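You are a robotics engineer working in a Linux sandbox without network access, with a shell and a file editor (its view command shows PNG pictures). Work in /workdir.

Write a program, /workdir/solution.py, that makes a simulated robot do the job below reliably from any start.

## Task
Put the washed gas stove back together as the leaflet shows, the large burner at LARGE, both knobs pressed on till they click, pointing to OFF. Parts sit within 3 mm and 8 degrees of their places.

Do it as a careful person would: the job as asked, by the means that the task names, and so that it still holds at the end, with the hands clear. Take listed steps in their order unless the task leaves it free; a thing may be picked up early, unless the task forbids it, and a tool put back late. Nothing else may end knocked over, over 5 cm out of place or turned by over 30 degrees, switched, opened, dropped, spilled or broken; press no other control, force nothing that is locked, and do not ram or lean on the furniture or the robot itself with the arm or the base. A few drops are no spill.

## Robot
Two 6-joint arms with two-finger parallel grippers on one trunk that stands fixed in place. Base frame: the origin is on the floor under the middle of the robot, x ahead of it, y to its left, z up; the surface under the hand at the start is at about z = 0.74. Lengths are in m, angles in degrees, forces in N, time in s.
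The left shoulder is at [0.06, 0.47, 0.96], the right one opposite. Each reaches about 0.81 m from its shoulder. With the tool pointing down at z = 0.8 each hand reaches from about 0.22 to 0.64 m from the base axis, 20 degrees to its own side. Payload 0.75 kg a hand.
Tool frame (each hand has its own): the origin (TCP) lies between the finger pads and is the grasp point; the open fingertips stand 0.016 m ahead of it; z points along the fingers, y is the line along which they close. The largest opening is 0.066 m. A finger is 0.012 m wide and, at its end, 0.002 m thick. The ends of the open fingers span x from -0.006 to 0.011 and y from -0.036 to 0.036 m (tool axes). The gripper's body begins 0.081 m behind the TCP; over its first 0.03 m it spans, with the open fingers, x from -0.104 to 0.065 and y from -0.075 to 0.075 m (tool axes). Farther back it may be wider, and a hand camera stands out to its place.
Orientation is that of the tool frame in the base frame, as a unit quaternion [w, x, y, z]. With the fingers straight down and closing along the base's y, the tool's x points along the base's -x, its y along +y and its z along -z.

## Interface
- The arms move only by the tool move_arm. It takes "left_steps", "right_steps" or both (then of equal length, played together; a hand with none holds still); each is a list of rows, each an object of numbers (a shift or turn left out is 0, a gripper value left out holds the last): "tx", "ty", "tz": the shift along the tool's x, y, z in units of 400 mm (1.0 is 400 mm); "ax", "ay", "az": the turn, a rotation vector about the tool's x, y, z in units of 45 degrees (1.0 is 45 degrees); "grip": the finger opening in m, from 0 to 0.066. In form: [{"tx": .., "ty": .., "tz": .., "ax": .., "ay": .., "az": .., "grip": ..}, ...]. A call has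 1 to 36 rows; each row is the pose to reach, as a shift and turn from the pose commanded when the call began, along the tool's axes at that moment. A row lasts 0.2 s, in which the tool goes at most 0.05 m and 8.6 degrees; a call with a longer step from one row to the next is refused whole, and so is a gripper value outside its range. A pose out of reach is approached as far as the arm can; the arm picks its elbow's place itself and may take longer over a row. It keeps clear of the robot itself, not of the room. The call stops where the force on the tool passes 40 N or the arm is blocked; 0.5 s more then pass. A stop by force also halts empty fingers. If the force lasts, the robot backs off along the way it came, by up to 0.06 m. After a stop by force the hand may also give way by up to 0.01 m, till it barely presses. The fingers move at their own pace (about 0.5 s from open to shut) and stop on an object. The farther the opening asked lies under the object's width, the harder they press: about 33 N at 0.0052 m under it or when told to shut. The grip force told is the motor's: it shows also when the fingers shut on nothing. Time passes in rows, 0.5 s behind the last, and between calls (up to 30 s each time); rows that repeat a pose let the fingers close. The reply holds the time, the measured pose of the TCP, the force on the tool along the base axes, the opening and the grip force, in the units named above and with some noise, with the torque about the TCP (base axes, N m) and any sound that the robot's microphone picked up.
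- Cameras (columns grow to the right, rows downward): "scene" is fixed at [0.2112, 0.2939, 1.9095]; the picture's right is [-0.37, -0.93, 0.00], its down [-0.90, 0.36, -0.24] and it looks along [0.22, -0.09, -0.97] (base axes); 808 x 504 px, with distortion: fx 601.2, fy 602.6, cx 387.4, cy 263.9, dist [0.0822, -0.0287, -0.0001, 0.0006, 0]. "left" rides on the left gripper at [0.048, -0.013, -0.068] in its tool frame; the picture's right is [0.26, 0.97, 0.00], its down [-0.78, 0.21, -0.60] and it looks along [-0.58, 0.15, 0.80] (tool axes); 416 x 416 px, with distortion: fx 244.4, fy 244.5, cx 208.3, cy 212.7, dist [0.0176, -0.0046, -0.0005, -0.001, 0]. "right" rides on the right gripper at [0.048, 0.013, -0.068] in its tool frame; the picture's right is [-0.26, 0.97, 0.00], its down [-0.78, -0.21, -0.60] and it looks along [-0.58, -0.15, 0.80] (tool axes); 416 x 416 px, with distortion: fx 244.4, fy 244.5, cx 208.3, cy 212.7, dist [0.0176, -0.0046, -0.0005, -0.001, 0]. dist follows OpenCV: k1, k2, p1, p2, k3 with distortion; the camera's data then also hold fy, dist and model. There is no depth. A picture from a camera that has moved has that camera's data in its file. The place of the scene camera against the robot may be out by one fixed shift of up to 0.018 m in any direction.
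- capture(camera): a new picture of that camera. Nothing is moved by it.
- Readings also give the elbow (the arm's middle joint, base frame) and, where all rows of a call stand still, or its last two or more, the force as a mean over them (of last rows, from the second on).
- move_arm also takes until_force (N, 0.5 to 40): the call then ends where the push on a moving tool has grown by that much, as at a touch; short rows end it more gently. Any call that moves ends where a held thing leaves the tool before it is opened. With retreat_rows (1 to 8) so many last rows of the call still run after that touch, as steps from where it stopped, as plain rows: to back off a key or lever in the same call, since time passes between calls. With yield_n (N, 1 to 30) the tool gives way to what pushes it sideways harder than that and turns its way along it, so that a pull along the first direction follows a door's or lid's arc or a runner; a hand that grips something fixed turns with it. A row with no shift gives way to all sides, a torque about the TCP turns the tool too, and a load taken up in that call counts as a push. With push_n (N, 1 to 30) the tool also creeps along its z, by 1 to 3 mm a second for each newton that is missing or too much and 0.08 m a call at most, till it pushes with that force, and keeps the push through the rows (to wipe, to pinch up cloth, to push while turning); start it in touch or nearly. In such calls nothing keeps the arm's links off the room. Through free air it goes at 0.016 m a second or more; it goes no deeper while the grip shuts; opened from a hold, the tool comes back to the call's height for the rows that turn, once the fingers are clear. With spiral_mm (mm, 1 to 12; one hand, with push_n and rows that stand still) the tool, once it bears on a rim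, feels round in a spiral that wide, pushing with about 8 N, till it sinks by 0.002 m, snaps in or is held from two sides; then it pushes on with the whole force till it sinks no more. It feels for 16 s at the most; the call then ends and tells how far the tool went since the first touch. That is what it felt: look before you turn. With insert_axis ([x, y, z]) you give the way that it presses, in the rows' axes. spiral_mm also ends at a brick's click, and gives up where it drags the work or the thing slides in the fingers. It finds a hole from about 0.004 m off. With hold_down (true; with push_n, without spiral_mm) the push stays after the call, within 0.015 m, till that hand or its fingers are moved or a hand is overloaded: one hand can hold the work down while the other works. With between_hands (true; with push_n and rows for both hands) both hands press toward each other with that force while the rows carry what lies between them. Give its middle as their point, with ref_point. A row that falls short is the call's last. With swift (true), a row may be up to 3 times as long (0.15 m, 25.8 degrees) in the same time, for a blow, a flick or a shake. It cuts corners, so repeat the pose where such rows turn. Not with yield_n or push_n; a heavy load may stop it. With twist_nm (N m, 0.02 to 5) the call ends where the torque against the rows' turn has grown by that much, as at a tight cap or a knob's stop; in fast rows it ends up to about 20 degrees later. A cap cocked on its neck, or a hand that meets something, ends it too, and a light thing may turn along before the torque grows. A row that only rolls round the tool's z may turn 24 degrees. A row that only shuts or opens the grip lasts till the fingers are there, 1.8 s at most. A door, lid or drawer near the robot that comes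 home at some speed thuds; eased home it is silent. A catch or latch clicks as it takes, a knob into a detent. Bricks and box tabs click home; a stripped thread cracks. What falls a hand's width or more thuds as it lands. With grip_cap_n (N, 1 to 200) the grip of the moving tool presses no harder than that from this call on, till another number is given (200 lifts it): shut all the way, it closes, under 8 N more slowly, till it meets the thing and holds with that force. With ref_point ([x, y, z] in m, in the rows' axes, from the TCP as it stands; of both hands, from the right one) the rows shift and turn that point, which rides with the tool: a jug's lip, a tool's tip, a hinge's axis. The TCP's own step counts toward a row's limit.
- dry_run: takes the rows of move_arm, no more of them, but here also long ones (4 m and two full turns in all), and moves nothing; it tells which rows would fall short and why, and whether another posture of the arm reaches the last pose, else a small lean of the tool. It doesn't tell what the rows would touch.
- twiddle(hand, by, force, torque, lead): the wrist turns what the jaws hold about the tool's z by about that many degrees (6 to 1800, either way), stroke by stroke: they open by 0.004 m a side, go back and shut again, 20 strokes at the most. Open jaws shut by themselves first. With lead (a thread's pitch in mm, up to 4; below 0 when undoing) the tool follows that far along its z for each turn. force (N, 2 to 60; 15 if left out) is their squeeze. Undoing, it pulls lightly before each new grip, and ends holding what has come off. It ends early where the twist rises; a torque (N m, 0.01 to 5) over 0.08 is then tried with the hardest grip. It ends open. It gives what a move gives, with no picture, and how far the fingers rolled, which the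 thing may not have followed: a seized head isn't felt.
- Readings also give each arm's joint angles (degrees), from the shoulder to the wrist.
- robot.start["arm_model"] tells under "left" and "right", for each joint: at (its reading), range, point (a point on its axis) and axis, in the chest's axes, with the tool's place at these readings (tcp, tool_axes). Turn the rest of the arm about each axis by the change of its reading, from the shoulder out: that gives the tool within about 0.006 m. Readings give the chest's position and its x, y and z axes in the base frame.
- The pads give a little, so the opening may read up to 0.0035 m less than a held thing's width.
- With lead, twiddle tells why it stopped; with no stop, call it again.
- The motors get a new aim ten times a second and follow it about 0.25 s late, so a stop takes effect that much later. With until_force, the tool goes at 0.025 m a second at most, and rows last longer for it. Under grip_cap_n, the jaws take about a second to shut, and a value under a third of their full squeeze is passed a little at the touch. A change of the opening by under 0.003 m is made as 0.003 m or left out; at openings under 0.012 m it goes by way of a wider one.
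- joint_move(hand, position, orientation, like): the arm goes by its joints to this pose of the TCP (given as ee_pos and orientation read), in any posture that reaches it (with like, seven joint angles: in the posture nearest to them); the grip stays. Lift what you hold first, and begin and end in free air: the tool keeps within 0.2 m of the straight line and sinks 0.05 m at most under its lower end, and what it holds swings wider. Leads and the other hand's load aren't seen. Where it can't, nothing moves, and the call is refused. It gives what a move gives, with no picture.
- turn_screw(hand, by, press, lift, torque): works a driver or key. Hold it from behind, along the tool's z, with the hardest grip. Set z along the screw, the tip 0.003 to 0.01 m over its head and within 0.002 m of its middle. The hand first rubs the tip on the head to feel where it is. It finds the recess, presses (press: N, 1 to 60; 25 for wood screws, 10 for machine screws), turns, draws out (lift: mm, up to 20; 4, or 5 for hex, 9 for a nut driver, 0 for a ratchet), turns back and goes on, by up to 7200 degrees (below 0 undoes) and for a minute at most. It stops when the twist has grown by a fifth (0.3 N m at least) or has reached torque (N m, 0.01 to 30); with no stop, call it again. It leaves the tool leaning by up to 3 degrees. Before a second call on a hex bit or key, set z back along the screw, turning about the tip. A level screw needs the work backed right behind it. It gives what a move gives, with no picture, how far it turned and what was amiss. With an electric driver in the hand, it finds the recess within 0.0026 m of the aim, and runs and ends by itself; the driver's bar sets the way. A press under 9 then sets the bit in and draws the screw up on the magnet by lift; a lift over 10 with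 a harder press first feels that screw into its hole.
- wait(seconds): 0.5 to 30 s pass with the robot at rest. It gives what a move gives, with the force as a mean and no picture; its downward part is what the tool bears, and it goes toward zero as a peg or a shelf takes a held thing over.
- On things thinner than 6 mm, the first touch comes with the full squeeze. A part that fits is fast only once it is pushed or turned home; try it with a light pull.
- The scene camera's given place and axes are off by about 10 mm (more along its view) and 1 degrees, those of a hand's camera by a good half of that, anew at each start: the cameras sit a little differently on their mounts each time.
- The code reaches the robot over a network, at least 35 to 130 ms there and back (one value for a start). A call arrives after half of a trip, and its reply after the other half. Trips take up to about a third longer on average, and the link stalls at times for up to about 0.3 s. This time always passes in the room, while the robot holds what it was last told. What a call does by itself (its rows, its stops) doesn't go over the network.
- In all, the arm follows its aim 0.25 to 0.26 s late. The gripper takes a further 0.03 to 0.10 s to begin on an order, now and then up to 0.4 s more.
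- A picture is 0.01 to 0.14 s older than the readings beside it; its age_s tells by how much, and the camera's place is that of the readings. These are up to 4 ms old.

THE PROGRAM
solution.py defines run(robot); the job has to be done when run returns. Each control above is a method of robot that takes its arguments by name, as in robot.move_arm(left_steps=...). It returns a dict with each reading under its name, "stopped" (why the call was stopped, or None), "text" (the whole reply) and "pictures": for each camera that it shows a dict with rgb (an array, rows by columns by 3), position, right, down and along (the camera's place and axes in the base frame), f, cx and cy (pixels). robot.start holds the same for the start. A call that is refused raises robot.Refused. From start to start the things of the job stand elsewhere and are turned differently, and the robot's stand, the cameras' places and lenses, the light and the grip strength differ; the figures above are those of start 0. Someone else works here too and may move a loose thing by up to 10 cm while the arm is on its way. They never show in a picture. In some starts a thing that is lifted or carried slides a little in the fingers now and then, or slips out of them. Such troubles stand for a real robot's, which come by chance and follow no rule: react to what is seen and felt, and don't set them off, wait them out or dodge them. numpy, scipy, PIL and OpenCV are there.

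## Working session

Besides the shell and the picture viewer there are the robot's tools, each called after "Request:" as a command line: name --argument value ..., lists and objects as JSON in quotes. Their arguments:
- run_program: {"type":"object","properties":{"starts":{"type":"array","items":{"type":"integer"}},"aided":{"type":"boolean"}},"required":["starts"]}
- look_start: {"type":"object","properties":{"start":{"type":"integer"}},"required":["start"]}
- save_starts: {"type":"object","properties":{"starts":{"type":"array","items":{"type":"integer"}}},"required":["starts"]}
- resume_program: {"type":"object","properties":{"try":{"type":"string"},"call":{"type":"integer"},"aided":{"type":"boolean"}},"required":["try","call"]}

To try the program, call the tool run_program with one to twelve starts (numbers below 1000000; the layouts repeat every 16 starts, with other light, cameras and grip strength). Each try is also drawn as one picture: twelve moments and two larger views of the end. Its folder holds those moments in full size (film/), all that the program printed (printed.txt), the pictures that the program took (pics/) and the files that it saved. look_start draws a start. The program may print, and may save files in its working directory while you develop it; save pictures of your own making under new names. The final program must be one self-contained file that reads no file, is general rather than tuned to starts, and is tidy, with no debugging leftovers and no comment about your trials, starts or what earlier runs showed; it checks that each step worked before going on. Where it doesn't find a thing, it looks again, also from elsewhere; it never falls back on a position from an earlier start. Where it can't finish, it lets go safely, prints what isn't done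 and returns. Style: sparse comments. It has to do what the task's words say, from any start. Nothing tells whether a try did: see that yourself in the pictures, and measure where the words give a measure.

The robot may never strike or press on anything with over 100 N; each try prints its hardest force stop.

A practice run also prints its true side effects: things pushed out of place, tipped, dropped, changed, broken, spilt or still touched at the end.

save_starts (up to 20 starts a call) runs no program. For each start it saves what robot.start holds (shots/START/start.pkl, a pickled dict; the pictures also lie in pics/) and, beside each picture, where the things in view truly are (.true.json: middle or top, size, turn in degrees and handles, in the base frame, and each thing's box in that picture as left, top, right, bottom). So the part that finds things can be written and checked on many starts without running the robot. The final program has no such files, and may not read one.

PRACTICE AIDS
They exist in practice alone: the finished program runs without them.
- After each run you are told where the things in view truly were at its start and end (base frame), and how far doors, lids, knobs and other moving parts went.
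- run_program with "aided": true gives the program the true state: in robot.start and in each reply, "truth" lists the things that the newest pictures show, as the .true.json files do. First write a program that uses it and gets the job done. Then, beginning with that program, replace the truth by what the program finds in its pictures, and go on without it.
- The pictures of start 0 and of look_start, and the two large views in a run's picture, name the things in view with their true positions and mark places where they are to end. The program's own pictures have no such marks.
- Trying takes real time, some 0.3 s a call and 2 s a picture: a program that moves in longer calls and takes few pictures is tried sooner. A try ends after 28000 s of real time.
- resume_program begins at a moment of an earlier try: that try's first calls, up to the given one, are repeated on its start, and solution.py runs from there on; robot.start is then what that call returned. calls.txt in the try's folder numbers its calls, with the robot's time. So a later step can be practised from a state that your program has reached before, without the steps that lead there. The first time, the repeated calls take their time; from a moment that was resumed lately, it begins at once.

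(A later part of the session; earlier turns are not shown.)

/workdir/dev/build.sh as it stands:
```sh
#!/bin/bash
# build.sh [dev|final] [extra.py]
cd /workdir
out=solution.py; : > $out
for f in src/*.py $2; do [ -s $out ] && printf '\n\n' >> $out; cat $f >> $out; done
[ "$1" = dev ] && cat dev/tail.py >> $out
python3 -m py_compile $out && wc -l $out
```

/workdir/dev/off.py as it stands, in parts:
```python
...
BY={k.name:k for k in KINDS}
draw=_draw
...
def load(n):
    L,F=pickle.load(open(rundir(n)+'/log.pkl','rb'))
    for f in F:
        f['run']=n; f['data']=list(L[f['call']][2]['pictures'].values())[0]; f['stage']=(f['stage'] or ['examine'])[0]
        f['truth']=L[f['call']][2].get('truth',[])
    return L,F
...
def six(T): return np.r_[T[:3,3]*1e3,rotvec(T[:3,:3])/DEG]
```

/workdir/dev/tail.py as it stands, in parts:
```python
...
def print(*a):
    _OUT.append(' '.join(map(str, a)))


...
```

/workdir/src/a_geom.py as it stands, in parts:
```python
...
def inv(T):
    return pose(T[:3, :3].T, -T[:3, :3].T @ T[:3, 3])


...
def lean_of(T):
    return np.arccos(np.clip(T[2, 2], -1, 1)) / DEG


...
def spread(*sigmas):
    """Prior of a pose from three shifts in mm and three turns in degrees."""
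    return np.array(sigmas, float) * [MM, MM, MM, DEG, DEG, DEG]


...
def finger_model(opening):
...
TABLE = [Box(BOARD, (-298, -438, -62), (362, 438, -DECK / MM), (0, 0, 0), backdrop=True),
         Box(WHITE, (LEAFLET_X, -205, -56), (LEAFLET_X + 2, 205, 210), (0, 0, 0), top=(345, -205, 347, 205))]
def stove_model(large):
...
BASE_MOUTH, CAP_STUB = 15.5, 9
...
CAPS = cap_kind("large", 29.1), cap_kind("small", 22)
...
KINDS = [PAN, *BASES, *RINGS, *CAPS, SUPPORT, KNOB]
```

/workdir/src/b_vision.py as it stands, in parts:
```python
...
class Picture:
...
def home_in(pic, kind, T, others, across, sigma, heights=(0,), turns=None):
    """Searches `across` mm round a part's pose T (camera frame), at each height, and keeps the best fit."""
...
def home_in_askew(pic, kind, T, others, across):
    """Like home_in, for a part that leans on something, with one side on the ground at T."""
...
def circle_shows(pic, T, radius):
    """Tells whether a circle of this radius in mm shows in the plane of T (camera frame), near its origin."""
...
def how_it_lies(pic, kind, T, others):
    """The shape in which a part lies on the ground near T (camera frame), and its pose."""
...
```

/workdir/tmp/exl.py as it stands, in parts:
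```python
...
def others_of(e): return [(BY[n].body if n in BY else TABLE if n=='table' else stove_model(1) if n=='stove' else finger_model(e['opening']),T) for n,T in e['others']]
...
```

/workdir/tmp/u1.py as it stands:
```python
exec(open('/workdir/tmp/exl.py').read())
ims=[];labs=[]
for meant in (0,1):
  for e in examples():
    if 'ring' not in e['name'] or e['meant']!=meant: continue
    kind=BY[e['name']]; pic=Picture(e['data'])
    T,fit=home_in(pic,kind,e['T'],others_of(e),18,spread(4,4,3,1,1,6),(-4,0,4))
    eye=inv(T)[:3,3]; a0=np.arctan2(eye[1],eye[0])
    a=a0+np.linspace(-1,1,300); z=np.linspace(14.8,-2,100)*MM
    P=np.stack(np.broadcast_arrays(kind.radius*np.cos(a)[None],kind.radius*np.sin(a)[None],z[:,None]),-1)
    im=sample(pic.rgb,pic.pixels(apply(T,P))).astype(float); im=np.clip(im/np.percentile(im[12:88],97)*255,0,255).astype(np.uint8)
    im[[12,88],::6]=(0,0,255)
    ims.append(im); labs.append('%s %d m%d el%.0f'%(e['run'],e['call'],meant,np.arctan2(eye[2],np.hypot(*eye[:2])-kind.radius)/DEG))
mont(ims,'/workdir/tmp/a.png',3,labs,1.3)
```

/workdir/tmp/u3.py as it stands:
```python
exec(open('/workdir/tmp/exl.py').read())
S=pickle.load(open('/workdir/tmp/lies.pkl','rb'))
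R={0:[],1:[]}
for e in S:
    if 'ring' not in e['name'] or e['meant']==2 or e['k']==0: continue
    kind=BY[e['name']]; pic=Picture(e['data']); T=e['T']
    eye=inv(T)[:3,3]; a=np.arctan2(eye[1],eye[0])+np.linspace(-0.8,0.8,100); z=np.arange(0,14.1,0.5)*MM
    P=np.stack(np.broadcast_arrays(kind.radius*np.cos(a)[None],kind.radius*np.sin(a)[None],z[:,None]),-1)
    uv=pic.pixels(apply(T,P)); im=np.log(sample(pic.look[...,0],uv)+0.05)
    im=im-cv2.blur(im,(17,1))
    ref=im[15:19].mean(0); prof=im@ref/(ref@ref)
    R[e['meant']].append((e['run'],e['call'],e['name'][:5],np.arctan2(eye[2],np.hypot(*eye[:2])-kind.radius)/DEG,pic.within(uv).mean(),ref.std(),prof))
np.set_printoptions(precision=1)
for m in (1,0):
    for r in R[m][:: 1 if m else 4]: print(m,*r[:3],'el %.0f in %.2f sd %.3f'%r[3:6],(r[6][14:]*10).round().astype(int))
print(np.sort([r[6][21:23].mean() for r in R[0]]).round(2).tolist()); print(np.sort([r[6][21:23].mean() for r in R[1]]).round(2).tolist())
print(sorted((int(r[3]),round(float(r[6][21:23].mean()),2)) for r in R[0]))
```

```bash
cd /workdir; dev/build.sh final; cat dev/off.py; echo ----; cat tmp/u5.py; echo ----; cat tmp/s17.py; echo ----; cat tmp/s16.py; echo ---; cat tmp/r1.py
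```

```text
1712 solution.py
"""offline helpers: load(run) -> records with pictures and scenes rebuilt from the present sources"""
import sys,glob,pickle,time; sys.path.insert(0,'/workdir/dev')
from mont import mont
OFFLINE=True
exec(''.join(open(f).read()+'\n' for f in sorted(glob.glob('/workdir/src/*.py'))))
_t=open('/workdir/dev/tail.py').read(); exec(_t[_t.index('def _draw'):])
np.set_printoptions(suppress=True,linewidth=200,precision=2)
BY={k.name:k for k in KINDS}
draw=_draw
def rundir(s): return sorted(glob.glob('/workdir/runs/*_start%s'%s))[-1] if '_' not in str(s) else glob.glob('/workdir/runs/%03d_start%s'%(int(s.split('_')[0]),s.split('_')[1]))[0]
def load(n):
    L,F=pickle.load(open(rundir(n)+'/log.pkl','rb'))
    for f in F:
        f['run']=n; f['data']=list(L[f['call']][2]['pictures'].values())[0]; f['stage']=(f['stage'] or ['examine'])[0]
        f['truth']=L[f['call']][2].get('truth',[])
    return L,F
def scene_of(f,bodies={}):
    return [(bodies[n] if n in bodies else BY[n].body if n in BY else TABLE if n=='table' else stove_model(1) if n=='stove' else finger_model(f['arm'][1]),T) for n,T in f['scene']]
def six(T): return np.r_[T[:3,3]*1e3,rotvec(T[:3,:3])/DEG]
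----
exec(open('/workdir/tmp/exl.py').read())
S=pickle.load(open('/workdir/tmp/lies.pkl','rb'))
import collections; R=collections.Counter()
for e in S:
    if e['k']==1 and 'ring' not in e['name']: continue
    if e['meant']==0 and e['call']%2: continue
    kind=BY[e['name']]; pic=Picture(e['data'])
    shape,T=how_it_lies(pic,kind,e['T'],others_of(e)); got=([kind]+kind.falls).index(shape)
    R[e['name'].split()[-1],e['k'],e['meant'],got]+=1
    if got!=e['meant']: print(e['run'],e['call'],e['name'],e['k'],e['meant'],got)
print(sorted(R.items()))
----
import sys,re,os; sys.path.insert(0,'/workdir/dev')
from off import *
from multiprocessing import Pool
R=pickle.load(open('tmp/askew.pkl','rb'))
def askew(pic, kind, T, others, across):
    yaws = turns_about(UP, np.arange(0, kind.period or 1, 15 if kind is SUPPORT else 30))
    tips = [shift(z=kind.radius * np.sin(lean * DEG)) @ turns_about(rz(a)[0], [lean])[0]
            for lean in ((10,) if kind.radius > 0.04 else (13, 32)) for a in range(0, 360, 60)]
    sigma = spread(5, 5, 4, 6, 6, 12)
    T = max((home_in(pic, kind, T, others, across, sigma, turns=[tip @ yaw for yaw in yaws]) for tip in tips), key=lambda f: f[1].match[0]*min(1,f[1].seen[0]/40))[0]
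    return fit_body(pic, kind.body, T, others, sigma*[1,1,1,1,1,bool(kind.period)])
def scene(r):
    names=[n for n,T in r['others']]
    return [(stove_model(1) if i==0 else TABLE if i==1 else finger_model(r['opening']) if i==len(names)-1 else BY[n].body,T) for i,(n,T) in enumerate(r['others'])]
def job(i):
    r=R[i]; pic=Picture(r['data']); kind=BY[r['name']]; others=scene(r); t=r['true']; cam=r['camera']; rng=np.random.default_rng(i)
    tilt=t.get('tilt',0)
    z=t['centre'][2]-kind.height/2 if tilt<4 else BOARD_Z+DECK*(t['centre'][2]>0.79)
    G=inv(cam)@shift(*(np.array(t['centre'][:2])+rng.uniform(-.006,.006,2)),z); t0=time.time()
    out=[]
    for T,fit in (home_in(pic,kind,G,others,15,spread(4,4,3,1,1,6),(-4,0,4)),askew(pic,kind,G,others,15)):
        W=cam@T; e=(apply(W,UP*kind.height/2)-t['centre'])*1e3
        out.append('m %.2f/%3d f %.2f lean %2.0f e %3.0f %3.0f %3.0f'%(fit.match[0],fit.seen[0],filled(pic,kind,T,others),lean_of(W),*e))
    return '%s %3d %-6s %-11s tilt %2d | %s | %s'%(r['d'],r['c'],r['stage'][:6],r['name'].replace('burner ','').replace('flame ',''),tilt,*out)
if __name__=='__main__':
    I=[i for i,r in enumerate(R) if eval(sys.argv[1],dict(t=r['true'].get('tilt',0),r=r,i=i))]
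    with Pool(2) as p:
        for l in p.imap(job,I): print(l,flush=True)
----
import sys,re,os; sys.path.insert(0,'/workdir/dev')
from off import *
R=[]
for d in sorted(glob.glob('runs/02[2-5]_*')+glob.glob('runs/03*')):
    if not os.path.exists(d+'/log.pkl'): continue
    tr=open(d+'/trace.txt').read()
    if 'Trying again' not in tr and 'TIP' not in tr: continue
    L,F=pickle.load(open(d+'/log.pkl','rb')); dropped=set(); stage={}
    for l in tr.split('\n'):
        if l[:3].strip().isdigit():
            c=int(l[:3])
            for k in ('SEARCH','EXAMINE','sight'):
                if k in l[:16]: stage[c]=k
            if 'PICK' in l: name=' '.join(l.split()[2:-4])
            if c in stage: stage[c]=(stage[c],) if isinstance(stage[c],str) else stage[c]
    first=None; cnt={}
    for f in F:
        c=f['call']
        if c not in stage or f['cam'] is None: continue
        st=stage[c][0]; name=f['scene'][0][0]
        if name not in BY:
            l=[l for l in tr.split('\n') if l[:3].strip()==str(c) and ('SEARCH' in l or 'EXAMINE' in l)]
            if not l: continue
            name=[k for k in BY if k in l[0]][0]
        if st=='SEARCH': dropped.add(name)
        kind=BY[name]; W=f['cam']@f['scene'][0][1]
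        fit=[f['cam']@T for n,T in f['scene'][1:] if n==name]
        T=[t for t in L[c][2].get('truth',[]) if name in t['name'] and all(np.linalg.norm(U[:2,3]-t['centre'][:2])>0.015 for U in fit)]
        if not T: continue
        t=min(T,key=lambda t:np.linalg.norm(t['centre'][:2]-W[:2,3]))
        if np.linalg.norm(t['centre'][:2]-W[:2,3])>(0.03 if st=='sight' else 0.09): continue
        if t.get('tilt',0)<4 and name not in dropped and st=='sight': continue
        key=(name,tuple(np.round(t['centre'],2)),st); cnt[key]=cnt.get(key,0)+1
        if cnt[key]>(5 if t.get('tilt',0)>4 else 3) or st!='sight' and cnt[key]>1: continue
        R.append(dict(d=d[5:].replace('start',''),c=c,stage=st,name=name,data=list(L[c][2]['pictures'].values())[0],camera=f['cam'],others=f['scene'][1:],opening=f['arm'][1],true=t))
pickle.dump(R,open('tmp/askew.pkl','wb')); print(len(R))
from collections import Counter
print(Counter((r['name'],r['stage']) for r in R if r['true'].get('tilt',0)<4))
print(Counter((r['d'],r['name'],r['true'].get('tilt'),r['true']['centre'][2]) for r in R if 4<=r['true'].get('tilt',0)<55 or r['name']=='knob' and r['true'].get('tilt',0)>4))
---
import sys; sys.path.insert(0,'/workdir/dev')
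from off import *
class A(Arm):
    def __init__(s,name):
        s.name,s.side=name,1 if name=='left' else -1; s.shoulder=np.array([0.06,0.47*s.side,0.96]); s.offsets=np.zeros(6); s.hold=None
arms=[A('left'),A('right')]
rng=np.random.default_rng(0)
for k in KINDS:
    for f in k.falls: print(k.name,round(lean_of(f.lie)),f.lie[:3,3]*1e3,f.height*1e3,f.grips[0][0]*1e3,f.opening)
bad=0;n=0
for d in sorted(glob.glob('/workdir/runs/02[2-4]_*/snap.pkl')):
    for s in pickle.load(open(d,'rb')):
        kind=BY[s['kind']]
        if not kind.falls or rng.random()>0.5: continue
        b=Bench(s['stove'],s['large']); b.loose=[Part(BY[n_],T) for n_,T in s['loose']]; b.fitted={k:[Part(BY[n_],T) for n_,T in v] for k,v in s['fitted'].items()}
        fall=kind.falls[rng.integers(len(kind.falls))]
        while 1:
            T=b.stove@shift(rng.uniform(-0.29,-0.12),rng.uniform(-0.38,0.38),-DECK)@pose(rz(rng.uniform(0,360)))
            if b.room(T[None,:3,3])>kind.radius: break
        p=Part(fall,T); b.loose.append(p); t=time.time(); leg=b.righting(arms,p); n+=1
        if leg.arm: print(kind.name,round(lean_of(fall.lie)),T[:2,3],leg.arm.name,'c %.1f'%leg.cost,'t1 %.0f'%(180-lean_of(leg.grip)),'lean %.0f'%lean_of(leg.end@inv(leg.grip)@fall.lie),apply(inv(b.stove)@leg.end,PAD)*1e3+[0,0,55.3],'%.1fs'%(time.time()-t))
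        else: bad+=1; print(kind.name,round(lean_of(fall.lie)),T[:2,3],'NONE',len(b.holds(arms,p,p.T,TILTS)),'%.1fs'%(time.time()-t))
print(bad,n)
```

```bash
cd /workdir; cat dev/tail.py; echo ----; cat tmp/drop3.py; echo ----; cat tmp/s12.py; echo; echo ----; cat tmp/s10.py; echo ---; cat tmp/s13.py
```

```text
# ================= development wrapper =================
import pickle as _pk, traceback as _tb, time as _time
_LOG, _FITS, _J, _SNAP = [], [], [], []
np.set_printoptions(suppress=True, linewidth=200, precision=1)


class _Rec:
    def __init__(s, robot):
        s._r, s.start, s.Refused = robot, robot.start, robot.Refused
        _LOG.append(('start', {}, robot.start))

    def __getattr__(s, name):
        def call(**kw):
            r = getattr(s._r, name)(**kw)
            _LOG.append((name, kw, r))
            if name != 'capture':
                extra = [l for l in r['text'].split('\n') if l and not l.startswith(('left_', 'right_', 'chest', 'clock', 'left joints', 'right joints', 'stops so', 'truth'))]
                if extra or r['stopped']: _p('   !!', r['stopped'], extra)
            return r
        return call


def _p(*a):
    print('%3d' % (len(_LOG) - 1), *a)


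def _wrap(cls, name, after=None, before=None):
    f = getattr(cls, name)
    def g(*a, **k):
        if before: before(*a, **k)
        try:
            r = f(*a, **k)
        except Miss as e:
            if name in ('sight', 'watch', 'check_hold'): _p('  MISS', name, e, _m())
            raise
        if after: after(r, *a, **k)
        return r
    setattr(cls, name, g)


def _best(call):
    F = [f for f in _FITS if f.call == call]; F = [f for f in F if f.stage == F[-1].stage and len(f.match) == len(F[-1].match)]
    if F[-1].stage == ['watch']: return max(F, key=lambda f: f.match[1:] @ np.sqrt(f.seen[1:]))
    return max(F, key=lambda f: f.match[0]) if F[-1].stage in (['sight'], ['check_hold'], ['search_round']) else F[-1]


def _m():
    f = _best(_FITS[-1].call)
    return 'm ' + ' '.join('%.2f/%d' % ms for ms in zip(f.match, f.seen))


def _six(T):
    return '%s %s' % (T[:3, 3] * 1e3, rotvec(T[:3, :3]) / DEG)


_DONE = []


def _compact():
    if _FITS:
        f = _best(_FITS[-1].call)
        if 'OFFLINE' not in globals(): cv2.imwrite('fit%03d.jpg' % f.call, _draw(f)[..., ::-1], [1, 85])
        _DONE.append(dict(call=f.call, stage=f.stage, cam=f.cam, arm=getattr(f, 'arm', None), match=f.match, seen=f.seen, scene=[(_name(b), T) for b, T in f.scene]))
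        _FITS.clear()


def _fit_after(r, f, pic, *a, **k):
    f.pic, f.call = pic, len(_LOG) - 1
    _FITS.append(f)
    if len(_FITS) > 1 and _FITS[-2].call != f.call: _FITS.pop(); _compact(); _FITS.append(f)
    import sys
    f.stage = [fr.name for fr in _tb.extract_stack() if fr.name in ('sight', 'watch', 'check_hold', 'calibrate', 'find_fingers', 'survey', 'start_up', 'search_round')][-1:]
    f.cam = None
    if _J and _J[0].out is not None:
        f.cam = _J[0].out.pose @ _J[0].out.mount
        f.arm = (_J[0].out.name, _J[0].out.opening, _J[0].out.hold is not None)


def _name(body):
    for k in KINDS:
        if body is k.body: return k.name
    return 'table' if body is TABLE else 'stove' if len(body) > 8 else 'fingers'


def _watch(r, j, arm, part, side, *a, **k):
    _SNAP[-1]['watches'].append(dict(call=len(_LOG) - 1, held=arm.hold is not None, opening=arm.opening, loose=a[1] if len(a) > 1 else False, seat_off=(inv(j.bench.seat(part.kind, side)) @ r)[:3, 3], off=(inv(j.bench.guide(part.kind, side)) @ r)[:3, 3], stack=[p.T.copy() for p in j.bench.fitted[side]])) if _SNAP else 0
    o = inv(j.bench.seat(part.kind, side)) @ r; c = j.bench.seat(part.kind, side)
    _p('  watch' if arm.hold else '  CHECK', o[:3, 3] * 1e3, 'lean %.1f' % lean_of(o), 'yaw %.1f' % wrap(yaw_of(o), part.kind.period) if part.kind.period else '', 'err', _six(inv(c) @ a[0].error @ c), _m(), 'F', arm.reply[arm.name + '_contact_force'], arm.hold.x / spread(1, 1, 1, 1, 1, 1) if arm.hold else '')


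_wrap(Fit, '__init__', _fit_after)
_wrap(Job, 'find_fingers', lambda r, j, arm: _p('fingers', _six(arm.mount), _m()))
_wrap(Job, 'solve_offsets', lambda r, j: _p(' view', j.views[-1][0].offsets, _m(), _six(inv(j.views[-1][0].forward(j.views[-1][1] + j.views[-1][0].offsets) @ j.views[-1][0].mount @ j.views[-1][2]) @ j.bench.stove)))
_wrap(Job, '__init__', lambda r, j, *a: _J.append(j))
_wrap(Job, 'start_up', lambda r, j: (0, _p('stove', _six(j.bench.stove), [a.give[:, 2].round(2).tolist() for a in j.arms])))
_wrap(Job, 'survey', lambda r, j, *a: _p('survey', [(p.kind.name, *(p.T[:2, 3] * 1e3).round().astype(int).tolist()) for p in j.bench.loose]))
_wrap(Job, 'pick', None, lambda j, arm, part, grip: _p('PICK', part.kind.name, arm.name, 'tilt %.0f' % (180 - lean_of(grip)), 't=%.0f' % max(a.reply['clock'] for a in j.arms)))
_wrap(Job, 'sight', lambda r, j, arm, part, *a, **k: _p('  sight', (inv(part.T) @ r)[:3, 3] * 1e3, 'z %.1f' % ((r[2, 3] - BOARD_Z) * 1e3), 'pad', apply(inv(r) @ arm.pose, PAD) * 1e3, _m()))
_wrap(Job, 'check_hold', lambda r, j, arm, *a: a or _p('  hold', arm.hold.x / spread(1, 1, 1, 1, 1, 1), 'lean %.1f' % lean_of(arm.pose @ arm.hold.T), 'w %.1f' % (arm.opening * 1e3), 'm %.2f' % arm.hold.match))
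_wrap(Job, 'watch', _watch)
_wrap(Job, 'fit_part', None, lambda j, arm, part, side: _SNAP.append(dict(watches=[], stove=j.bench.stove.copy(), large=j.bench.large, side=side, kind=part.kind.name, arm=arm.name,
      loose=[(p.kind.name, p.T.copy()) for p in j.bench.loose if p is not part], fitted={s: [(p.kind.name, p.T.copy()) for p in P] for s, P in j.bench.fitted.items()},
      offsets=arm.offsets.copy(), mount=arm.mount, hold={k: v for k, v in vars(arm.hold).items() if k != 'part'})))
_wrap(Job, 'inspect', lambda r, j, arm, part, side: _p('  INSPECT', r, 'bias', part.bias[:2] * 1e3, 'tilt %.0f' % (180 - lean_of(arm.pose)), [((inv(j.bench.seat(p.kind, side)) @ p.T)[:2, 3] * 1e3).round(1).tolist() for p in j.bench.fitted[side]]))
_js = jet_shows
def jet_shows(*a):
    r = _js(*a); _p('  jet', r); return r
_wrap(Job, 'search_round', lambda r, j, part, *a: _p('SEARCH', part.kind.name, part.T[:3, 3] * 1e3, [(round(float(s), 2), (T[:3, 3] * 1e3).round().tolist()) for s, k, T in distinct(r)]))
_wrap(Job, 'put_down', lambda r, j, arm, part, spot: _p('PUT', spot[:3, 3] * 1e3))
_wrap(Arm, 'push', lambda r, a, f: _p('  push', f, a.force, a.clicked))
_wrap(Arm, 'feel', lambda r, a, *x: _p('  feel', a.force))
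_run = run
_print = print
_OUT = []


def print(*a):
    _OUT.append(' '.join(map(str, a)))


def run(robot):
    t0 = _time.process_time()
    try:
        robot = _Rec(robot)
        _run(robot)
        robot.capture(camera='scene')
    except Exception:
        print(_tb.format_exc())
    finally:
        print('cpu %.0f s, pictures %d' % (_time.process_time() - t0, sum(l[0] == 'capture' for l in _LOG)))
        _print('\n'.join([l[:200] for l in _OUT if not l[:3].strip().isdigit() or 'MISS' in l][-5:]))
        if 'OFFLINE' not in globals():
            open('trace.txt', 'w').write('\n'.join(_OUT) + '\n')
            _compact()
            _pk.dump((_LOG, _DONE), open('log.pkl', 'wb'))
            _pk.dump(_SNAP, open('snap.pkl', 'wb'))


def _draw(f, k=2):
    im = cv2.resize((255 * (f.pic.rgb / 255.) ** 0.7).astype(np.uint8), None, fx=k, fy=k, interpolation=cv2.INTER_CUBIC)
    for i in range(len(f.match)):
        o = Outline(f.pic, f.scene, i)
        for u, v in (o.uv + 0.5) * k - 0.5:
            cv2.circle(im, (int(round(u * 8)), int(round(v * 8))), 6, [(0, 255, 0), (255, 0, 255), (0, 255, 255), (255, 255, 0)][i % 4], -1, cv2.LINE_AA, 3)
    return im[::-1, ::-1] if im.shape[0] == im.shape[1] else im
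----
# dev only: lets parts go at a random place on their way
_rng, _did, _bad = [], set(), set()
_follow0, _fit_part0, _do_step0 = Arm.follow, Job.fit_part, Job.do_step
_arm = []
def _follow(a, path, grip=None, touching=False):
    if _arm and a.hold and len(path) > 8:
        _arm.clear()
        k = int(len(path) * _rng[0].uniform(0.35, 1.0))
        kind = a.hold.part.kind
        a.send([a.aim(q) for q in path[:k]])
        a.grip(0.066 if kind.width > 0.03 else 0.04)
        _p('DROP', kind.name, (a.pose @ a.hold.T)[:3, 3] * 1e3)
        raise Miss('dropped')
    return _follow0(a, path, grip, touching)
Arm.follow = _follow
def _fit_drop(j, arm, part, side):
    if not _rng: _rng.append(np.random.default_rng(int(j.robot.start['pictures']['scene']['rgb'].sum())))
    if (part.kind, side) not in _did and _rng[0].random() < (0.85 if part.kind in BASES else 0.5):
        _arm.append(1)
    _did.add((part.kind, side))
    return _fit_part0(j, arm, part, side)
Job.fit_part = _fit_drop
def _step(j, kind, side):
    if side in _bad and kind is not KNOB: return
    try:
        _do_step0(j, kind, side)
    except Miss as m:
        print('FAILED', kind.name, m); _bad.add(side)
Job.do_step = _step
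_how = how_it_lies
def how_it_lies(pic, kind, T, others):
    shape, U = _how(pic, kind, T, others)
    F = [f for f in _FITS if f.call == len(_LOG) - 1]
    _p('  EXAMINE', kind.name, '->', ([kind] + kind.falls).index(shape), ['%.2f/%d' % (f.match[0], f.seen[0]) for f in (max(F[i:i + 3], key=lambda f: f.match[0]) for i in range(0, len(F), 3))])
    return shape, U
_right = Bench.righting
def _righting(b, arms, part):
    leg = _right(b, arms, part)
    _p('RIGHT from', part.T[:2, 3] * 1e3, *(('to', apply(leg.end, PAD) * 1e3, 'lean %.0f' % lean_of(leg.end @ inv(leg.grip) @ part.kind.lie)) if leg.arm else ['NONE']))
    return leg
Bench.righting = _righting
----
import sys,re,os; sys.path.insert(0,'/workdir/dev')
from off import *
R=pickle.load(open('tmp/search.pkl','rb'))
for r in R:
    pic=Picture(r['data']); kind=BY[r['name']]; shapes=[kind]+kind.falls; names=[n for n,T in r['others']]
    others=[(stove_model(1) if i==0 else TABLE if i==1 else finger_model(r['opening']) if i==len(names)-1 else BY[n].body,T) for i,(n,T) in enumerate(r['others'])]
    a,b=Picture(r['first']),Picture(r['now']); found=[]
    for o in r['out']:
        shape=shapes[max(o['i'],0)]; T=upright(shape,r['camera']@o['T'])
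        score=o['match']+filled(pic,shape,o['T'],others)-0.1*(o['i']!=0)+0.1
        steps = np.linspace(-0.9, 0.9, 13) * kind.radius
        uv = b.pixels(apply(inv(r['eye'])@T, grid(steps, steps, [kind.height / 2])))[None]
        ch=np.linalg.norm(sample(a.look, uv) - sample(b.look, uv), axis=-1).mean()
        if score>0.9 and o['seen']>10 and changed(a,b,kind,inv(r['eye'])@T): found.append((score,kind,T,ch))
    ch={id(f[2]):f[3] for f in found}
    print(r['d'][5:],r['c'],r['true'].get('tilt'),' '.join('%s%s %.2f (%.2f)'%('TRUE' if np.linalg.norm(T[:2,3]-r['true']['centre'][:2])<0.018 else 'f','^' if T[2,3]>0.78 else '',s,ch[id(T)]) for s,k,T in distinct([f[:3] for f in found])))

----
import sys,re,os; sys.path.insert(0,'/workdir/dev')
from off import *
from multiprocessing import Pool
def job(a):
    d,c,name,place=a
    L,F=pickle.load(open(d+'/log.pkl','rb')); f=[f for f in F if f['call']==c]
    if not f: return None
    f=f[0]; kind=BY[name]; data=list(L[c][2]['pictures'].values())[0]; pic=Picture(data); camera=f['cam']
    large=1
    names=[n for n,T in f['scene'][1:]]
    others=[(stove_model(large) if i==0 else TABLE if i==1 else finger_model(f['arm'][1]) if i==len(names)-1 else BY[n].body,T) for i,(n,T) in enumerate(f['scene'][1:])]
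    stove=camera@others[0][1]
    sc=[j for j in range(c) if L[j][0]=='capture' and L[j][1]['camera']=='scene']
    sv=[g for g in F if g['call']==sc[-1]][0]; eye=stove@inv([T for n,T in sv['scene'] if n=='stove'][0])
    true=[t for j in range(max(0,c-4),c+1) if L[j][0]=='capture' for t in L[j][2].get('truth',[]) if t['name']==name]
    place=apply(inv(stove),place)*[1,1,0]; flat=spread(4,4,1.5,.5,.5,8); steps=np.arange(-2,3)*.03; out=[]
    for x,y,_ in place+grid(steps,steps,[0]):
        start=inv(camera)@stove@shift(x,y,-DECK*(abs(x)>HALF_DEPTH*MM or abs(y)>HALF_WIDTH*MM))
        tries=[(i,shape,*home_in(pic,shape,start,others,15,flat)) for i,shape in enumerate([kind]+kind.falls)]
        for i,shape,T,fit in tries+[(-1,kind,*home_in_askew(pic,kind,start,others,15))]:
            out.append(dict(i=i,T=T,match=fit.match[0],seen=fit.seen[0],filled=filled(pic,shape,T,others)))
    return dict(d=d,c=c,name=name,data=data,camera=camera,others=list(zip(names,[T for b,T in others])),opening=f['arm'][1],large=large,stove=stove,eye=eye,
        first=list(L[sc[1]][2]['pictures'].values())[0],now=list(L[sc[-1]][2]['pictures'].values())[0],true=true[-1] if true else None,out=out)
if __name__=='__main__':
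    J=[]
    for d in sorted(glob.glob('runs/025_*')+glob.glob('runs/03[123]_*')):
        k=0
        for l in open(d+'/trace.txt'):
            if 'SEARCH' in l and 'base' in l:
                k+=1
                if '5610' in d and k>2: continue
                J.append((d,int(l[:3]),l[11:l.index(' [')],np.array(l[l.index('[')+1:l.index(']')].split(),float)*1e-3))
    with Pool(2) as p: R=[r for r in p.map(job,J,1) if r]
    pickle.dump(R,open('tmp/search.pkl','wb')); print(len(R))
---
import sys,pickle,glob,re; import numpy as np
for d in sys.argv[1:]:
    L,F=pickle.load(open(d+'/log.pkl','rb')); tr=open(d+'/trace.txt').read().split('\n')
    print(d)
    for i,l in enumerate(tr):
        if ' DROP' in l:
            c=int(l[:3]); name=l[9:l.index(' [')]; at=np.array(l[l.index('[')+1:-1].split(),float)*1e-3
            j=[j for j in range(c,len(L)) if L[j][0]=='capture' and L[j][1]['camera']=='scene'][0]
            T=[t for t in L[j][2].get('truth',[]) if name in t['name']]
            t=min(T,key=lambda t:np.linalg.norm(t['centre'][:2]-at[:2])) if T else None
            rest=[]
            for x in tr[i+2:]:
                if 'INSPECT True' in x or 'FAILED' in x: break
                rest.append(x)
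            print('  ',c,name,at,'->',t and (t['centre'],t.get('tilt')),'OK' if 'INSPECT' in x else 'FAIL','retries',sum('Trying' in r for r in rest),'rightings',sum('RIGHT' in r for r in rest))
```

```bash
cd /workdir; cat tmp/exl.py; cat > tmp/u7.py <<'EOF'
exec(open('/workdir/tmp/exl.py').read())
S=pickle.load(open('/workdir/tmp/lies.pkl','rb'))
import collections
from multiprocessing import Pool
def job(i):
    e=S[i]; kind=BY[e['name']]; pic=Picture(e['data']); t=time.time()
    shape,T=how_it_lies(pic,kind,e['T'],others_of(e)); got=([kind]+kind.falls).index(shape)
    return i,got,lean_of(inv(e['T'])@T),time.time()-t
I=[i for i,e in enumerate(S) if not(e['k']==1 and 'ring' not in e['name']) and not (e['meant']==0 and e['call']%3)]
print(len(S),len(I))
R=collections.Counter(); TT=[]
with Pool(2) as p:
    for i,got,lean,t in p.imap(job,I):
        e=S[i]; TT.append(t)
        R[e['name'].split()[-1],e['k'],e['meant'],got,bool(lean>5)]+=1
        if got!=e['meant'] or lean>5: print(e['run'],e['call'],e['name'],e['k'],e['meant'],got,'lean %.0f'%lean,flush=True)
print(sorted(R.items()),np.mean(TT),np.max(TT))
EOF
export OMP_NUM_THREADS=1 OPENBLAS_NUM_THREADS=1; time timeout 570 python3 tmp/u7.py
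```

```text
import sys; sys.path.insert(0,'/workdir/dev')
from off import *
def others_of(e): return [(BY[n].body if n in BY else TABLE if n=='table' else stove_model(1) if n=='stove' else finger_model(e['opening']),T) for n,T in e['others']]
def examples(pat='03[1-9]'):
    E=[]
    for f in sorted(glob.glob('/workdir/runs/%s_*/ex.pkl'%pat)):
        for e in pickle.load(open(f,'rb')): e['run']=f.split('/')[-2][-4:]; E.append(e)
    return E
547 150
021_153 267 small burner cap 0 0 0 lean 8
024_206 165 large burner base 0 0 2 lean 0
024_206 231 large burner base 0 0 2 lean 0
5602 133 large flame ring 0 1 0 lean 1
5602 241 large burner base 0 1 1 lean 9
5603 214 small flame ring 0 1 0 lean 4
5604 261 small flame ring 0 1 0 lean 1
5605 137 large flame ring 0 1 0 lean 0
5605 239 small flame ring 0 1 0 lean 0
5602 135 large flame ring 0 1 0 lean 0
5603 106 small burner cap 0 1 0 lean 0
5603 216 small flame ring 0 1 0 lean 0
5604 69 large burner cap 0 1 0 lean 0
5605 139 large flame ring 0 1 0 lean 0
[(('base', 0, 0, 0, False), 30), (('base', 0, 0, 2, False), 2), (('base', 0, 1, 1, False), 7), (('base', 0, 1, 1, True), 1), (('base', 0, 2, 2, False), 5), (('cap', 0, 0, 0, False), 26), (('cap', 0, 0, 0, True), 1), (('cap', 0, 1, 0, False), 2), (('cap', 0, 1, 1, False), 10), (('ring', 0, 0, 0, False), 25), (('ring', 0, 1, 0, False), 8), (('ring', 0, 2, 2, False), 3), (('ring', 1, 0, 0, False), 27), (('ring', 1, 1, 1, False), 3)] 4.5627631012598675 8.122086524963379
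real	5m45.947s
user	11m2.339s
sys	0m20.153s
```

```bash
cd /workdir; diff tmp/src_034/b_vision.py src/b_vision.py; cat tmp/tip2.py; cat tmp/u4.py | head -40
```

```text
268,269c268,269
<     """Like home_in, for a part that may lean on something."""
<     leans = [np.eye(4)] + [turn for a in range(0, 360, 60) for turn in turns_about(rz(a)[0], [14])]
---
>     """Like home_in, for a part that leans on something, with one side on the ground at T."""
>     sigma = spread(5, 5, 4, 6, 6, 12 if kind.period else 0)
271,272c271,274
<     return home_in(pic, kind, T @ shift(z=4 * MM), others, across, spread(5, 5, 4, 6, 6, 12), (-4, 4),
<                    [lean @ yaw for lean in leans for yaw in yaws])
---
>     leans = [turn for a in range(0, 360, 60) for turn in turns_about(rz(a)[0], [10] if kind.radius > 0.04 else [13, 32])]
>     fits = [home_in(pic, kind, T, others, across, sigma, turns=[shift(z=-kind.foot(lean)) @ lean @ yaw for yaw in yaws])
>             for lean in leans]
>     return fit_body(pic, kind.body, max(fits, key=lambda f: f[1].match[0] * min(f[1].seen[0], 40))[0], others, sigma)
275,278c277,283
< def upright(kind, T):
<     """The level pose of a part that has its middle where it is in T."""
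<     middle = UP * kind.height / 2
<     return pose(rz(yaw_of(T)), apply(T, middle) - middle)
---
> def home_in_anyhow(pic, kind, T, others, across, heights=(-4, 0, 4)):
>     """The level fit of a part or, unless it lies on its side, the leaning one where that is clearly better."""
>     flat = home_in(pic, kind, T, others, across, spread(4, 4, 3, 1, 1, 6), heights)
>     if flat[1].match[0] > 0.85 or 0 < lean_of(kind.lie) < 179:
>         return flat
>     askew = home_in_askew(pic, kind, T, others, across)
>     return askew if askew[1].match[0] > flat[1].match[0] + 0.09 and askew[1].seen[0] > 0.6 * flat[1].seen[0] else flat
332,334c337,339
<     """The shape in which a part lies near T (camera frame), and its pose: upright, upside down or on its side."""
<     standing, over, *side = [(shape, *home_in(pic, shape, T, others, 18, spread(4, 4, 3, 1, 1, 6), (-4, 0, 4)))
<                              for shape in [kind] + kind.falls]
---
>     """The shape in which a part lies on the ground near T (camera frame), and its pose."""
>     ways = [(shape, *home_in_anyhow(pic, shape, T, others, 18)) for shape in [kind] + kind.falls]
>     # The outline hardly tells a round part from its upside-down shape; its details do.
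336,340c341,345
<         turned = ports_end_short(pic, standing[1], kind.radius)
<     else:
<         turned = circle_shows(pic, over[1] @ over[0].lie, CAP_STUB if kind in CAPS else BASE_MOUTH)
<     shape, T, fit = max([over if turned else standing] + side, key=lambda f: (f[2].match[0] - 0.25) * f[2].seen[0])
<     return (shape, T) if fit.match[0] > 0.35 and fit.seen[0] > 30 else standing[:2]
---
>         del ways[0 if ports_end_short(pic, ways[0][1], kind.radius) else 1]
>     elif kind in BASES + CAPS:
>         del ways[0 if circle_shows(pic, ways[1][1] @ ways[1][0].lie, CAP_STUB if kind in CAPS else BASE_MOUTH) else 1]
>     shape, found, fit = max(ways, key=lambda f: (f[2].match[0] - 0.25) * f[2].seen[0])
>     return (shape, found) if fit.match[0] > 0.3 and fit.seen[0] > 30 else (kind, T)
# dev only: tips parts over, examines them (with the answer given), rights them and examines again
import pickle as _pk2
_EX, _KNOWN = [], [None]
def how_it_lies(pic, kind, T, others):
    fits = [(shape, *home_in(pic, shape, T, others, 18, spread(4, 4, 3, 1, 1, 6), (-4, 0, 4))) for shape in [kind] + kind.falls]
    _p('  EXAMINE', kind.name, 'meant', _KNOWN[0], ['%.2f/%d' % (f.match[0], f.seen[0]) for _, _, f in fits])
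    j = _J[0]
    _EX.append(dict(call=len(_LOG) - 1, name=kind.name, meant=_KNOWN[0], T=T, data=list(_LOG[-1][2]['pictures'].values())[0], others=[(_name(b), U) for b, U in others], opening=j.out.opening, cam=j.out.pose @ j.out.mount))
    _pk2.dump(_EX, open('ex.pkl', 'wb'))
    side = len(fits) > 2 and fits[2][2].match[0] > max(fits[0][2].match[0], fits[1][2].match[0])
    return fits[2 if side else 1 if _KNOWN[0] else 0][:2]


def _tip(j, part, angle):
    bench = j.bench; best = None
    first = bench.holds(j.arms, part, part.T, TILTS)
    first.sort(key=lambda l: l.cost - 0.5 * (180 - lean_of(l.grip)))
    spots = sorted(bench.free_spots(part), key=lambda s: s[0] + 20 * abs(apply(inv(bench.stove), s[1][:3, 3])[0] + 0.19) + 2 * np.linalg.norm((s[1] - part.T)[:2, 3]))
    outside = np.vstack([solid.points for solid in part.kind.body])
    for leg in first[:4]:
        t1 = 180 - lean_of(leg.grip); t2 = max(t1 - angle, -60)
        G = pose(pointing(0, t2)) @ shift(*-PAD)
        G = shift(z=max(-apply(G @ inv(leg.grip), outside)[:, 2].min(), 0.008 - apply(G, hand_points(leg.arm.side, 0.066))[:, 2].min())) @ G
        for cost, T in spots[:60]:
            c, turn = bench.stance(leg.arm, part, T, G)
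            if c < 4:
                best = leg, T @ pose(rz(turn)) @ G; break
        if best: break
    if not best: raise Miss('no tip')
    leg, tool = best
    print('TIP', part.kind.name, leg.arm.name, 't1 %.0f t2 %.0f' % (t1, t2), apply(tool, PAD) * 1e3)
    j.pick(leg.arm, part, leg.grip)
    j.set_upright(leg.arm, part, tool)


def run(robot):
    job = Job(robot)
    job.start_up(); job.survey()
    rng = np.random.default_rng(int(robot.start['pictures']['scene']['rgb'].sum()))
    get = lambda kind: [p for p in job.bench.loose if p.kind.proper is kind][0]
    for kind in (*CAPS, *RINGS, *BASES):
        try:
            _KNOWN[0] = 1 if kind in CAPS or rng.random() < 0.6 else 2
            _tip(job, get(kind), lean_of(kind.falls[_KNOWN[0] - 1].lie))
            part = get(kind); job.examine(part)
            leg = job.bench.righting(job.arms, part)
            if not leg.arm: print('NO RIGHTING'); continue
            print('RIGHT from', part.T[:2, 3] * 1e3, 'to', apply(leg.end, PAD) * 1e3, 'lean %.0f' % lean_of(leg.end @ inv(leg.grip) @ part.kind.lie))
            job.pick(leg.arm, part, leg.grip)
            job.set_upright(leg.arm, part, leg.end)
            _KNOWN[0] = 0
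            part = get(kind); job.examine(part); print('NOW at', part.T[:2, 3] * 1e3)
        except (Miss, IndexError) as m:
            print('MISS', m); job.recover()
    job.park()
exec(open('/workdir/tmp/exl.py').read())
S=pickle.load(open('/workdir/tmp/lies.pkl','rb'))
def ridge(pic,T,r,z):
    a=np.arange(48)*np.pi/24; rr=(r+np.arange(-4,4.1,0.5))*MM
    best=0
    P=np.stack(np.broadcast_arrays(rr[:,None]*np.cos(a),rr[:,None]*np.sin(a),z*MM),-1)
    for d in grid(np.arange(-2,2.1,0.5),np.arange(-2,2.1,0.5),[0])*MM:
        im=np.log(sample(pic.look[...,0],pic.pixels(apply(T,P+d)))+0.05)
        g=np.abs(im[2:]-im[:-2])
        best=max(best,np.median(g[7])/(np.median(g[[0,1,2,-3,-2,-1]])+0.01))
    return best
for what,r,z in (('cap',9,15.5),('base',15.5,29.6)):
  R={}
  for e in S:
    if what not in e['name'] or e['meant']==2: continue
    kind=BY[e['name']]; pic=Picture(e['data'])
    if e['meant']==0 and e['call']%2: continue
    T,fit=home_in(pic,kind.falls[0],e['T'],others_of(e),12,spread(4,4,3,1,1,6),(-4,0,4))
    R.setdefault((e['k'],e['meant']),[]).append(round(float(ridge(pic,T,r,z)),1))
  for k in sorted(R): print(what,k,sorted(R[k]))
```

```bash
cd /workdir; grep -l "lies.pkl" tmp/*.py; grep -n "lies.pkl" -B22 tmp/u3.py tmp/u2.py tmp/u1.py | grep -v "^--" | cut -c1-220 | head -60
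cat > tmp/u8.py <<'EOF'
import sys; sys.path.insert(0,'/workdir/dev')
import glob,pickle,time
exec(''.join(open(f).read()+'\n' for f in sorted(glob.glob('/workdir/tmp/src_034/*.py'))))
BY={k.name:k for k in KINDS}
def others_of(e): return [(BY[n].body if n in BY else TABLE if n=='table' else stove_model(1) if n=='stove' else finger_model(e['opening']),T) for n,T in e['others']]
S=pickle.load(open('/workdir/tmp/lies.pkl','rb'))
for e in S:
    if (e['run'],e['call']) in [('021_153',267),('024_206',165),('024_206',231),('5602',133),('5602',241),('5603',106),('5604',69),('5603',214)]:
        kind=BY[e['name']]; pic=Picture(e['data'])
        shape,T=how_it_lies(pic,kind,e['T'],others_of(e)); got=([kind]+kind.falls).index(shape)
        print(e['run'],e['call'],e['name'],e['k'],e['meant'],got,inv(e['T'])[:3,3].round(3))
EOF
export OMP_NUM_THREADS=1 OPENBLAS_NUM_THREADS=1; python3 tmp/u8.py
```

```text
tmp/u2.py
tmp/u3.py
tmp/u4.py
tmp/u5.py
tmp/u6.py
tmp/u7.py
tmp/u3.py-1-exec(open('/workdir/tmp/exl.py').read())
tmp/u3.py:2:S=pickle.load(open('/workdir/tmp/lies.pkl','rb'))
tmp/u2.py-1-exec(open('/workdir/tmp/exl.py').read())
tmp/u2.py-2-U=pickle.load(open('/workdir/tmp/upright.pkl','rb'))
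tmp/u2.py-3-S=[]
tmp/u2.py-4-for u in U:
tmp/u2.py-5-    if u['run'] in ('022_171','024_194','024_201') and u['match']<0.6: continue
tmp/u2.py-6-    S.append(dict(name=u['name'],run=u['run'],call=u['call'],k=u['k'],data=u['data'],T=u['scene'][0][1],others=u['scene'][1:],opening=u['arm'][1],meant=0))
tmp/u2.py-7-for e in examples():
tmp/u2.py-8-    if (e['run'],e['call'])==('5605',239): e['meant']=1
tmp/u2.py-9-    if (e['run'],e['call']) in (('5602',280),('5603',284)): e['meant']=2
tmp/u2.py-10-    if (e['run'],e['call']) in (('5604',351),('5602',220),('5604',231)): continue
tmp/u2.py-11-    e['k']=0; S.append(e)
tmp/u2.py-12-# second sights of the righting picks
tmp/u2.py-13-for d in sorted(glob.glob('/workdir/runs/031_*')):
tmp/u2.py-14-    L,F=load(d.split('/')[-1].replace('start','')); tr=open(d+'/trace.txt').read().split('\n')
tmp/u2.py-15-    for i,l in enumerate(tr):
tmp/u2.py-16-        if l.startswith('RIGHT') and 'meant 1' in tr[i-1]:
tmp/u2.py-17-            name=' '.join(tr[i+1].split()[2:-4]); c=[int(x[:3]) for x in tr[i+2:i+5] if 'sight' in x and 'MISS' not in x][:2]
tmp/u2.py-18-            for k,call in enumerate(c):
tmp/u2.py-19-                f=[f for f in F if f['call']==call][0]
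tmp/u2.py-20-                S.append(dict(name=name,run=d[-4:],call=call,k=k,data=f['data'],T=f['scene'][0][1],others=f['scene'][1:],opening=f['arm'][1],meant=1))
tmp/u2.py-21-for s in S: s['data']={k:v for k,v in s['data'].items()}
tmp/u2.py:22:pickle.dump(S,open('/workdir/tmp/lies.pkl','wb')); print(len(S))
021_153 267 small burner cap 0 0 0 [ 0.056 -0.044  0.139]
024_206 165 large burner base 0 0 0 [-0.033  0.01   0.139]
024_206 231 large burner base 0 0 0 [-0.034  0.009  0.139]
5602 133 large flame ring 0 1 0 [-0.076 -0.057  0.125]
5602 241 large burner base 0 1 1 [-0.092  0.021  0.125]
5603 214 small flame ring 0 1 0 [-0.074 -0.037  0.128]
5603 106 small burner cap 0 1 0 [-0.009  0.094  0.102]
5604 69 large burner cap 0 1 0 [0.054 0.072 0.099]
```

```bash
cd /workdir; cat > tmp/u8.py <<'EOF'
exec(open('/workdir/tmp/exl.py').read())
S=pickle.load(open('/workdir/tmp/lies.pkl','rb'))
class F: pass
ims=[]
for e in S:
    if (e['run'],e['call']) in [('021_153',267),('024_206',165),('5602',241),('5603',106)]:
        kind=BY[e['name']]; pic=Picture(e['data']); others=others_of(e)
        print(e['run'],e['call'],e['name'],e['meant'])
        for shape in [kind]+kind.falls:
            T,flat=home_in(pic, shape, e['T'], others, 18, spread(4, 4, 3, 1, 1, 6), (-4,0,4))
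            U,ask=home_in_askew(pic,shape,e['T'],others,18)
            print('   %.2f/%d'%(flat.match[0],flat.seen[0]),six(inv(e['T'])@T),'| %.2f/%d'%(ask.match[0],ask.seen[0]),six(inv(e['T'])@U),[circle_shows(pic,X@shape.lie,CAP_STUB if kind in CAPS else BASE_MOUTH) for X in (T,U)])
            if e['run']=='024_206':
                flat.pic=pic; ims.append(draw(flat))
cv2.imwrite('tmp/a.png',cv2.resize(np.hstack(ims),None,fx=.6,fy=.6,interpolation=cv2.INTER_AREA)[...,::-1])
EOF
export OMP_NUM_THREADS=1 OPENBLAS_NUM_THREADS=1; python3 tmp/u8.py
```

```text
021_153 267 small burner cap 0
   0.64/107 [-0.65  0.43 -1.02  0.07 -0.03 -0.  ] | 0.75/108 [ 0.06  0.11  0.54 -4.03 -6.34 -0.03] [np.False_, np.False_]
   0.60/106 [-0.9   0.57  2.7   0.09 -0.1   0.  ] | 0.74/106 [-0.48  0.47  4.41 -3.93 -6.14 -0.03] [np.False_, np.False_]
024_206 165 large burner base 0
   0.24/84 [-0.    2.75  0.42  0.02  0.06  0.  ] | 0.28/87 [  8.48  -0.61   8.4  -17.74 -31.79   0.13] [np.False_, np.False_]
   0.62/17 [ -0.03 -11.64   0.12   0.01  -0.05  -0.  ] | 0.64/16 [  3.01   3.96  10.29  16.51 -29.4   -0.11] [np.False_, np.False_]
   0.31/72 [ -0.33 -12.47  -3.     0.03   0.02  87.03] | 0.50/56 [ 13.38   3.6    1.86 -25.83 -10.94 176.  ] [np.False_, np.False_]
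5602 241 large burner base 1
   0.28/188 [ 4.02 -0.89 -0.54 -0.19 -0.83 -0.  ] | 0.32/193 [ -2.73  -9.34  12.76 -28.57   4.58  -1.3 ] [np.False_, np.False_]
   0.59/138 [ 4.88 -1.02  1.05  0.04  0.1   0.  ] | 0.70/136 [ 6.83 -0.78 -0.76  2.77  8.81  0.24] [np.True_, np.True_]
   0.23/125 [12.61  4.66  0.19  0.01  0.1  41.93] | 0.32/192 [ -0.86  15.91   9.04  28.39 -26.25  81.41] [np.False_, np.False_]
5603 106 small burner cap 1
   0.91/30 [-0.69  4.27 -0.74 -0.07 -0.09 -0.  ] | 0.88/31 [-1.62  4.6   0.59  5.07 -2.11 -0.28] [np.False_, np.False_]
   0.91/30 [-0.05  0.42  0.34  0.04  0.1  -0.  ] | 0.82/34 [-1.63 -2.23  1.74 12.72 -0.92 -0.1 ] [np.True_, np.True_]
```

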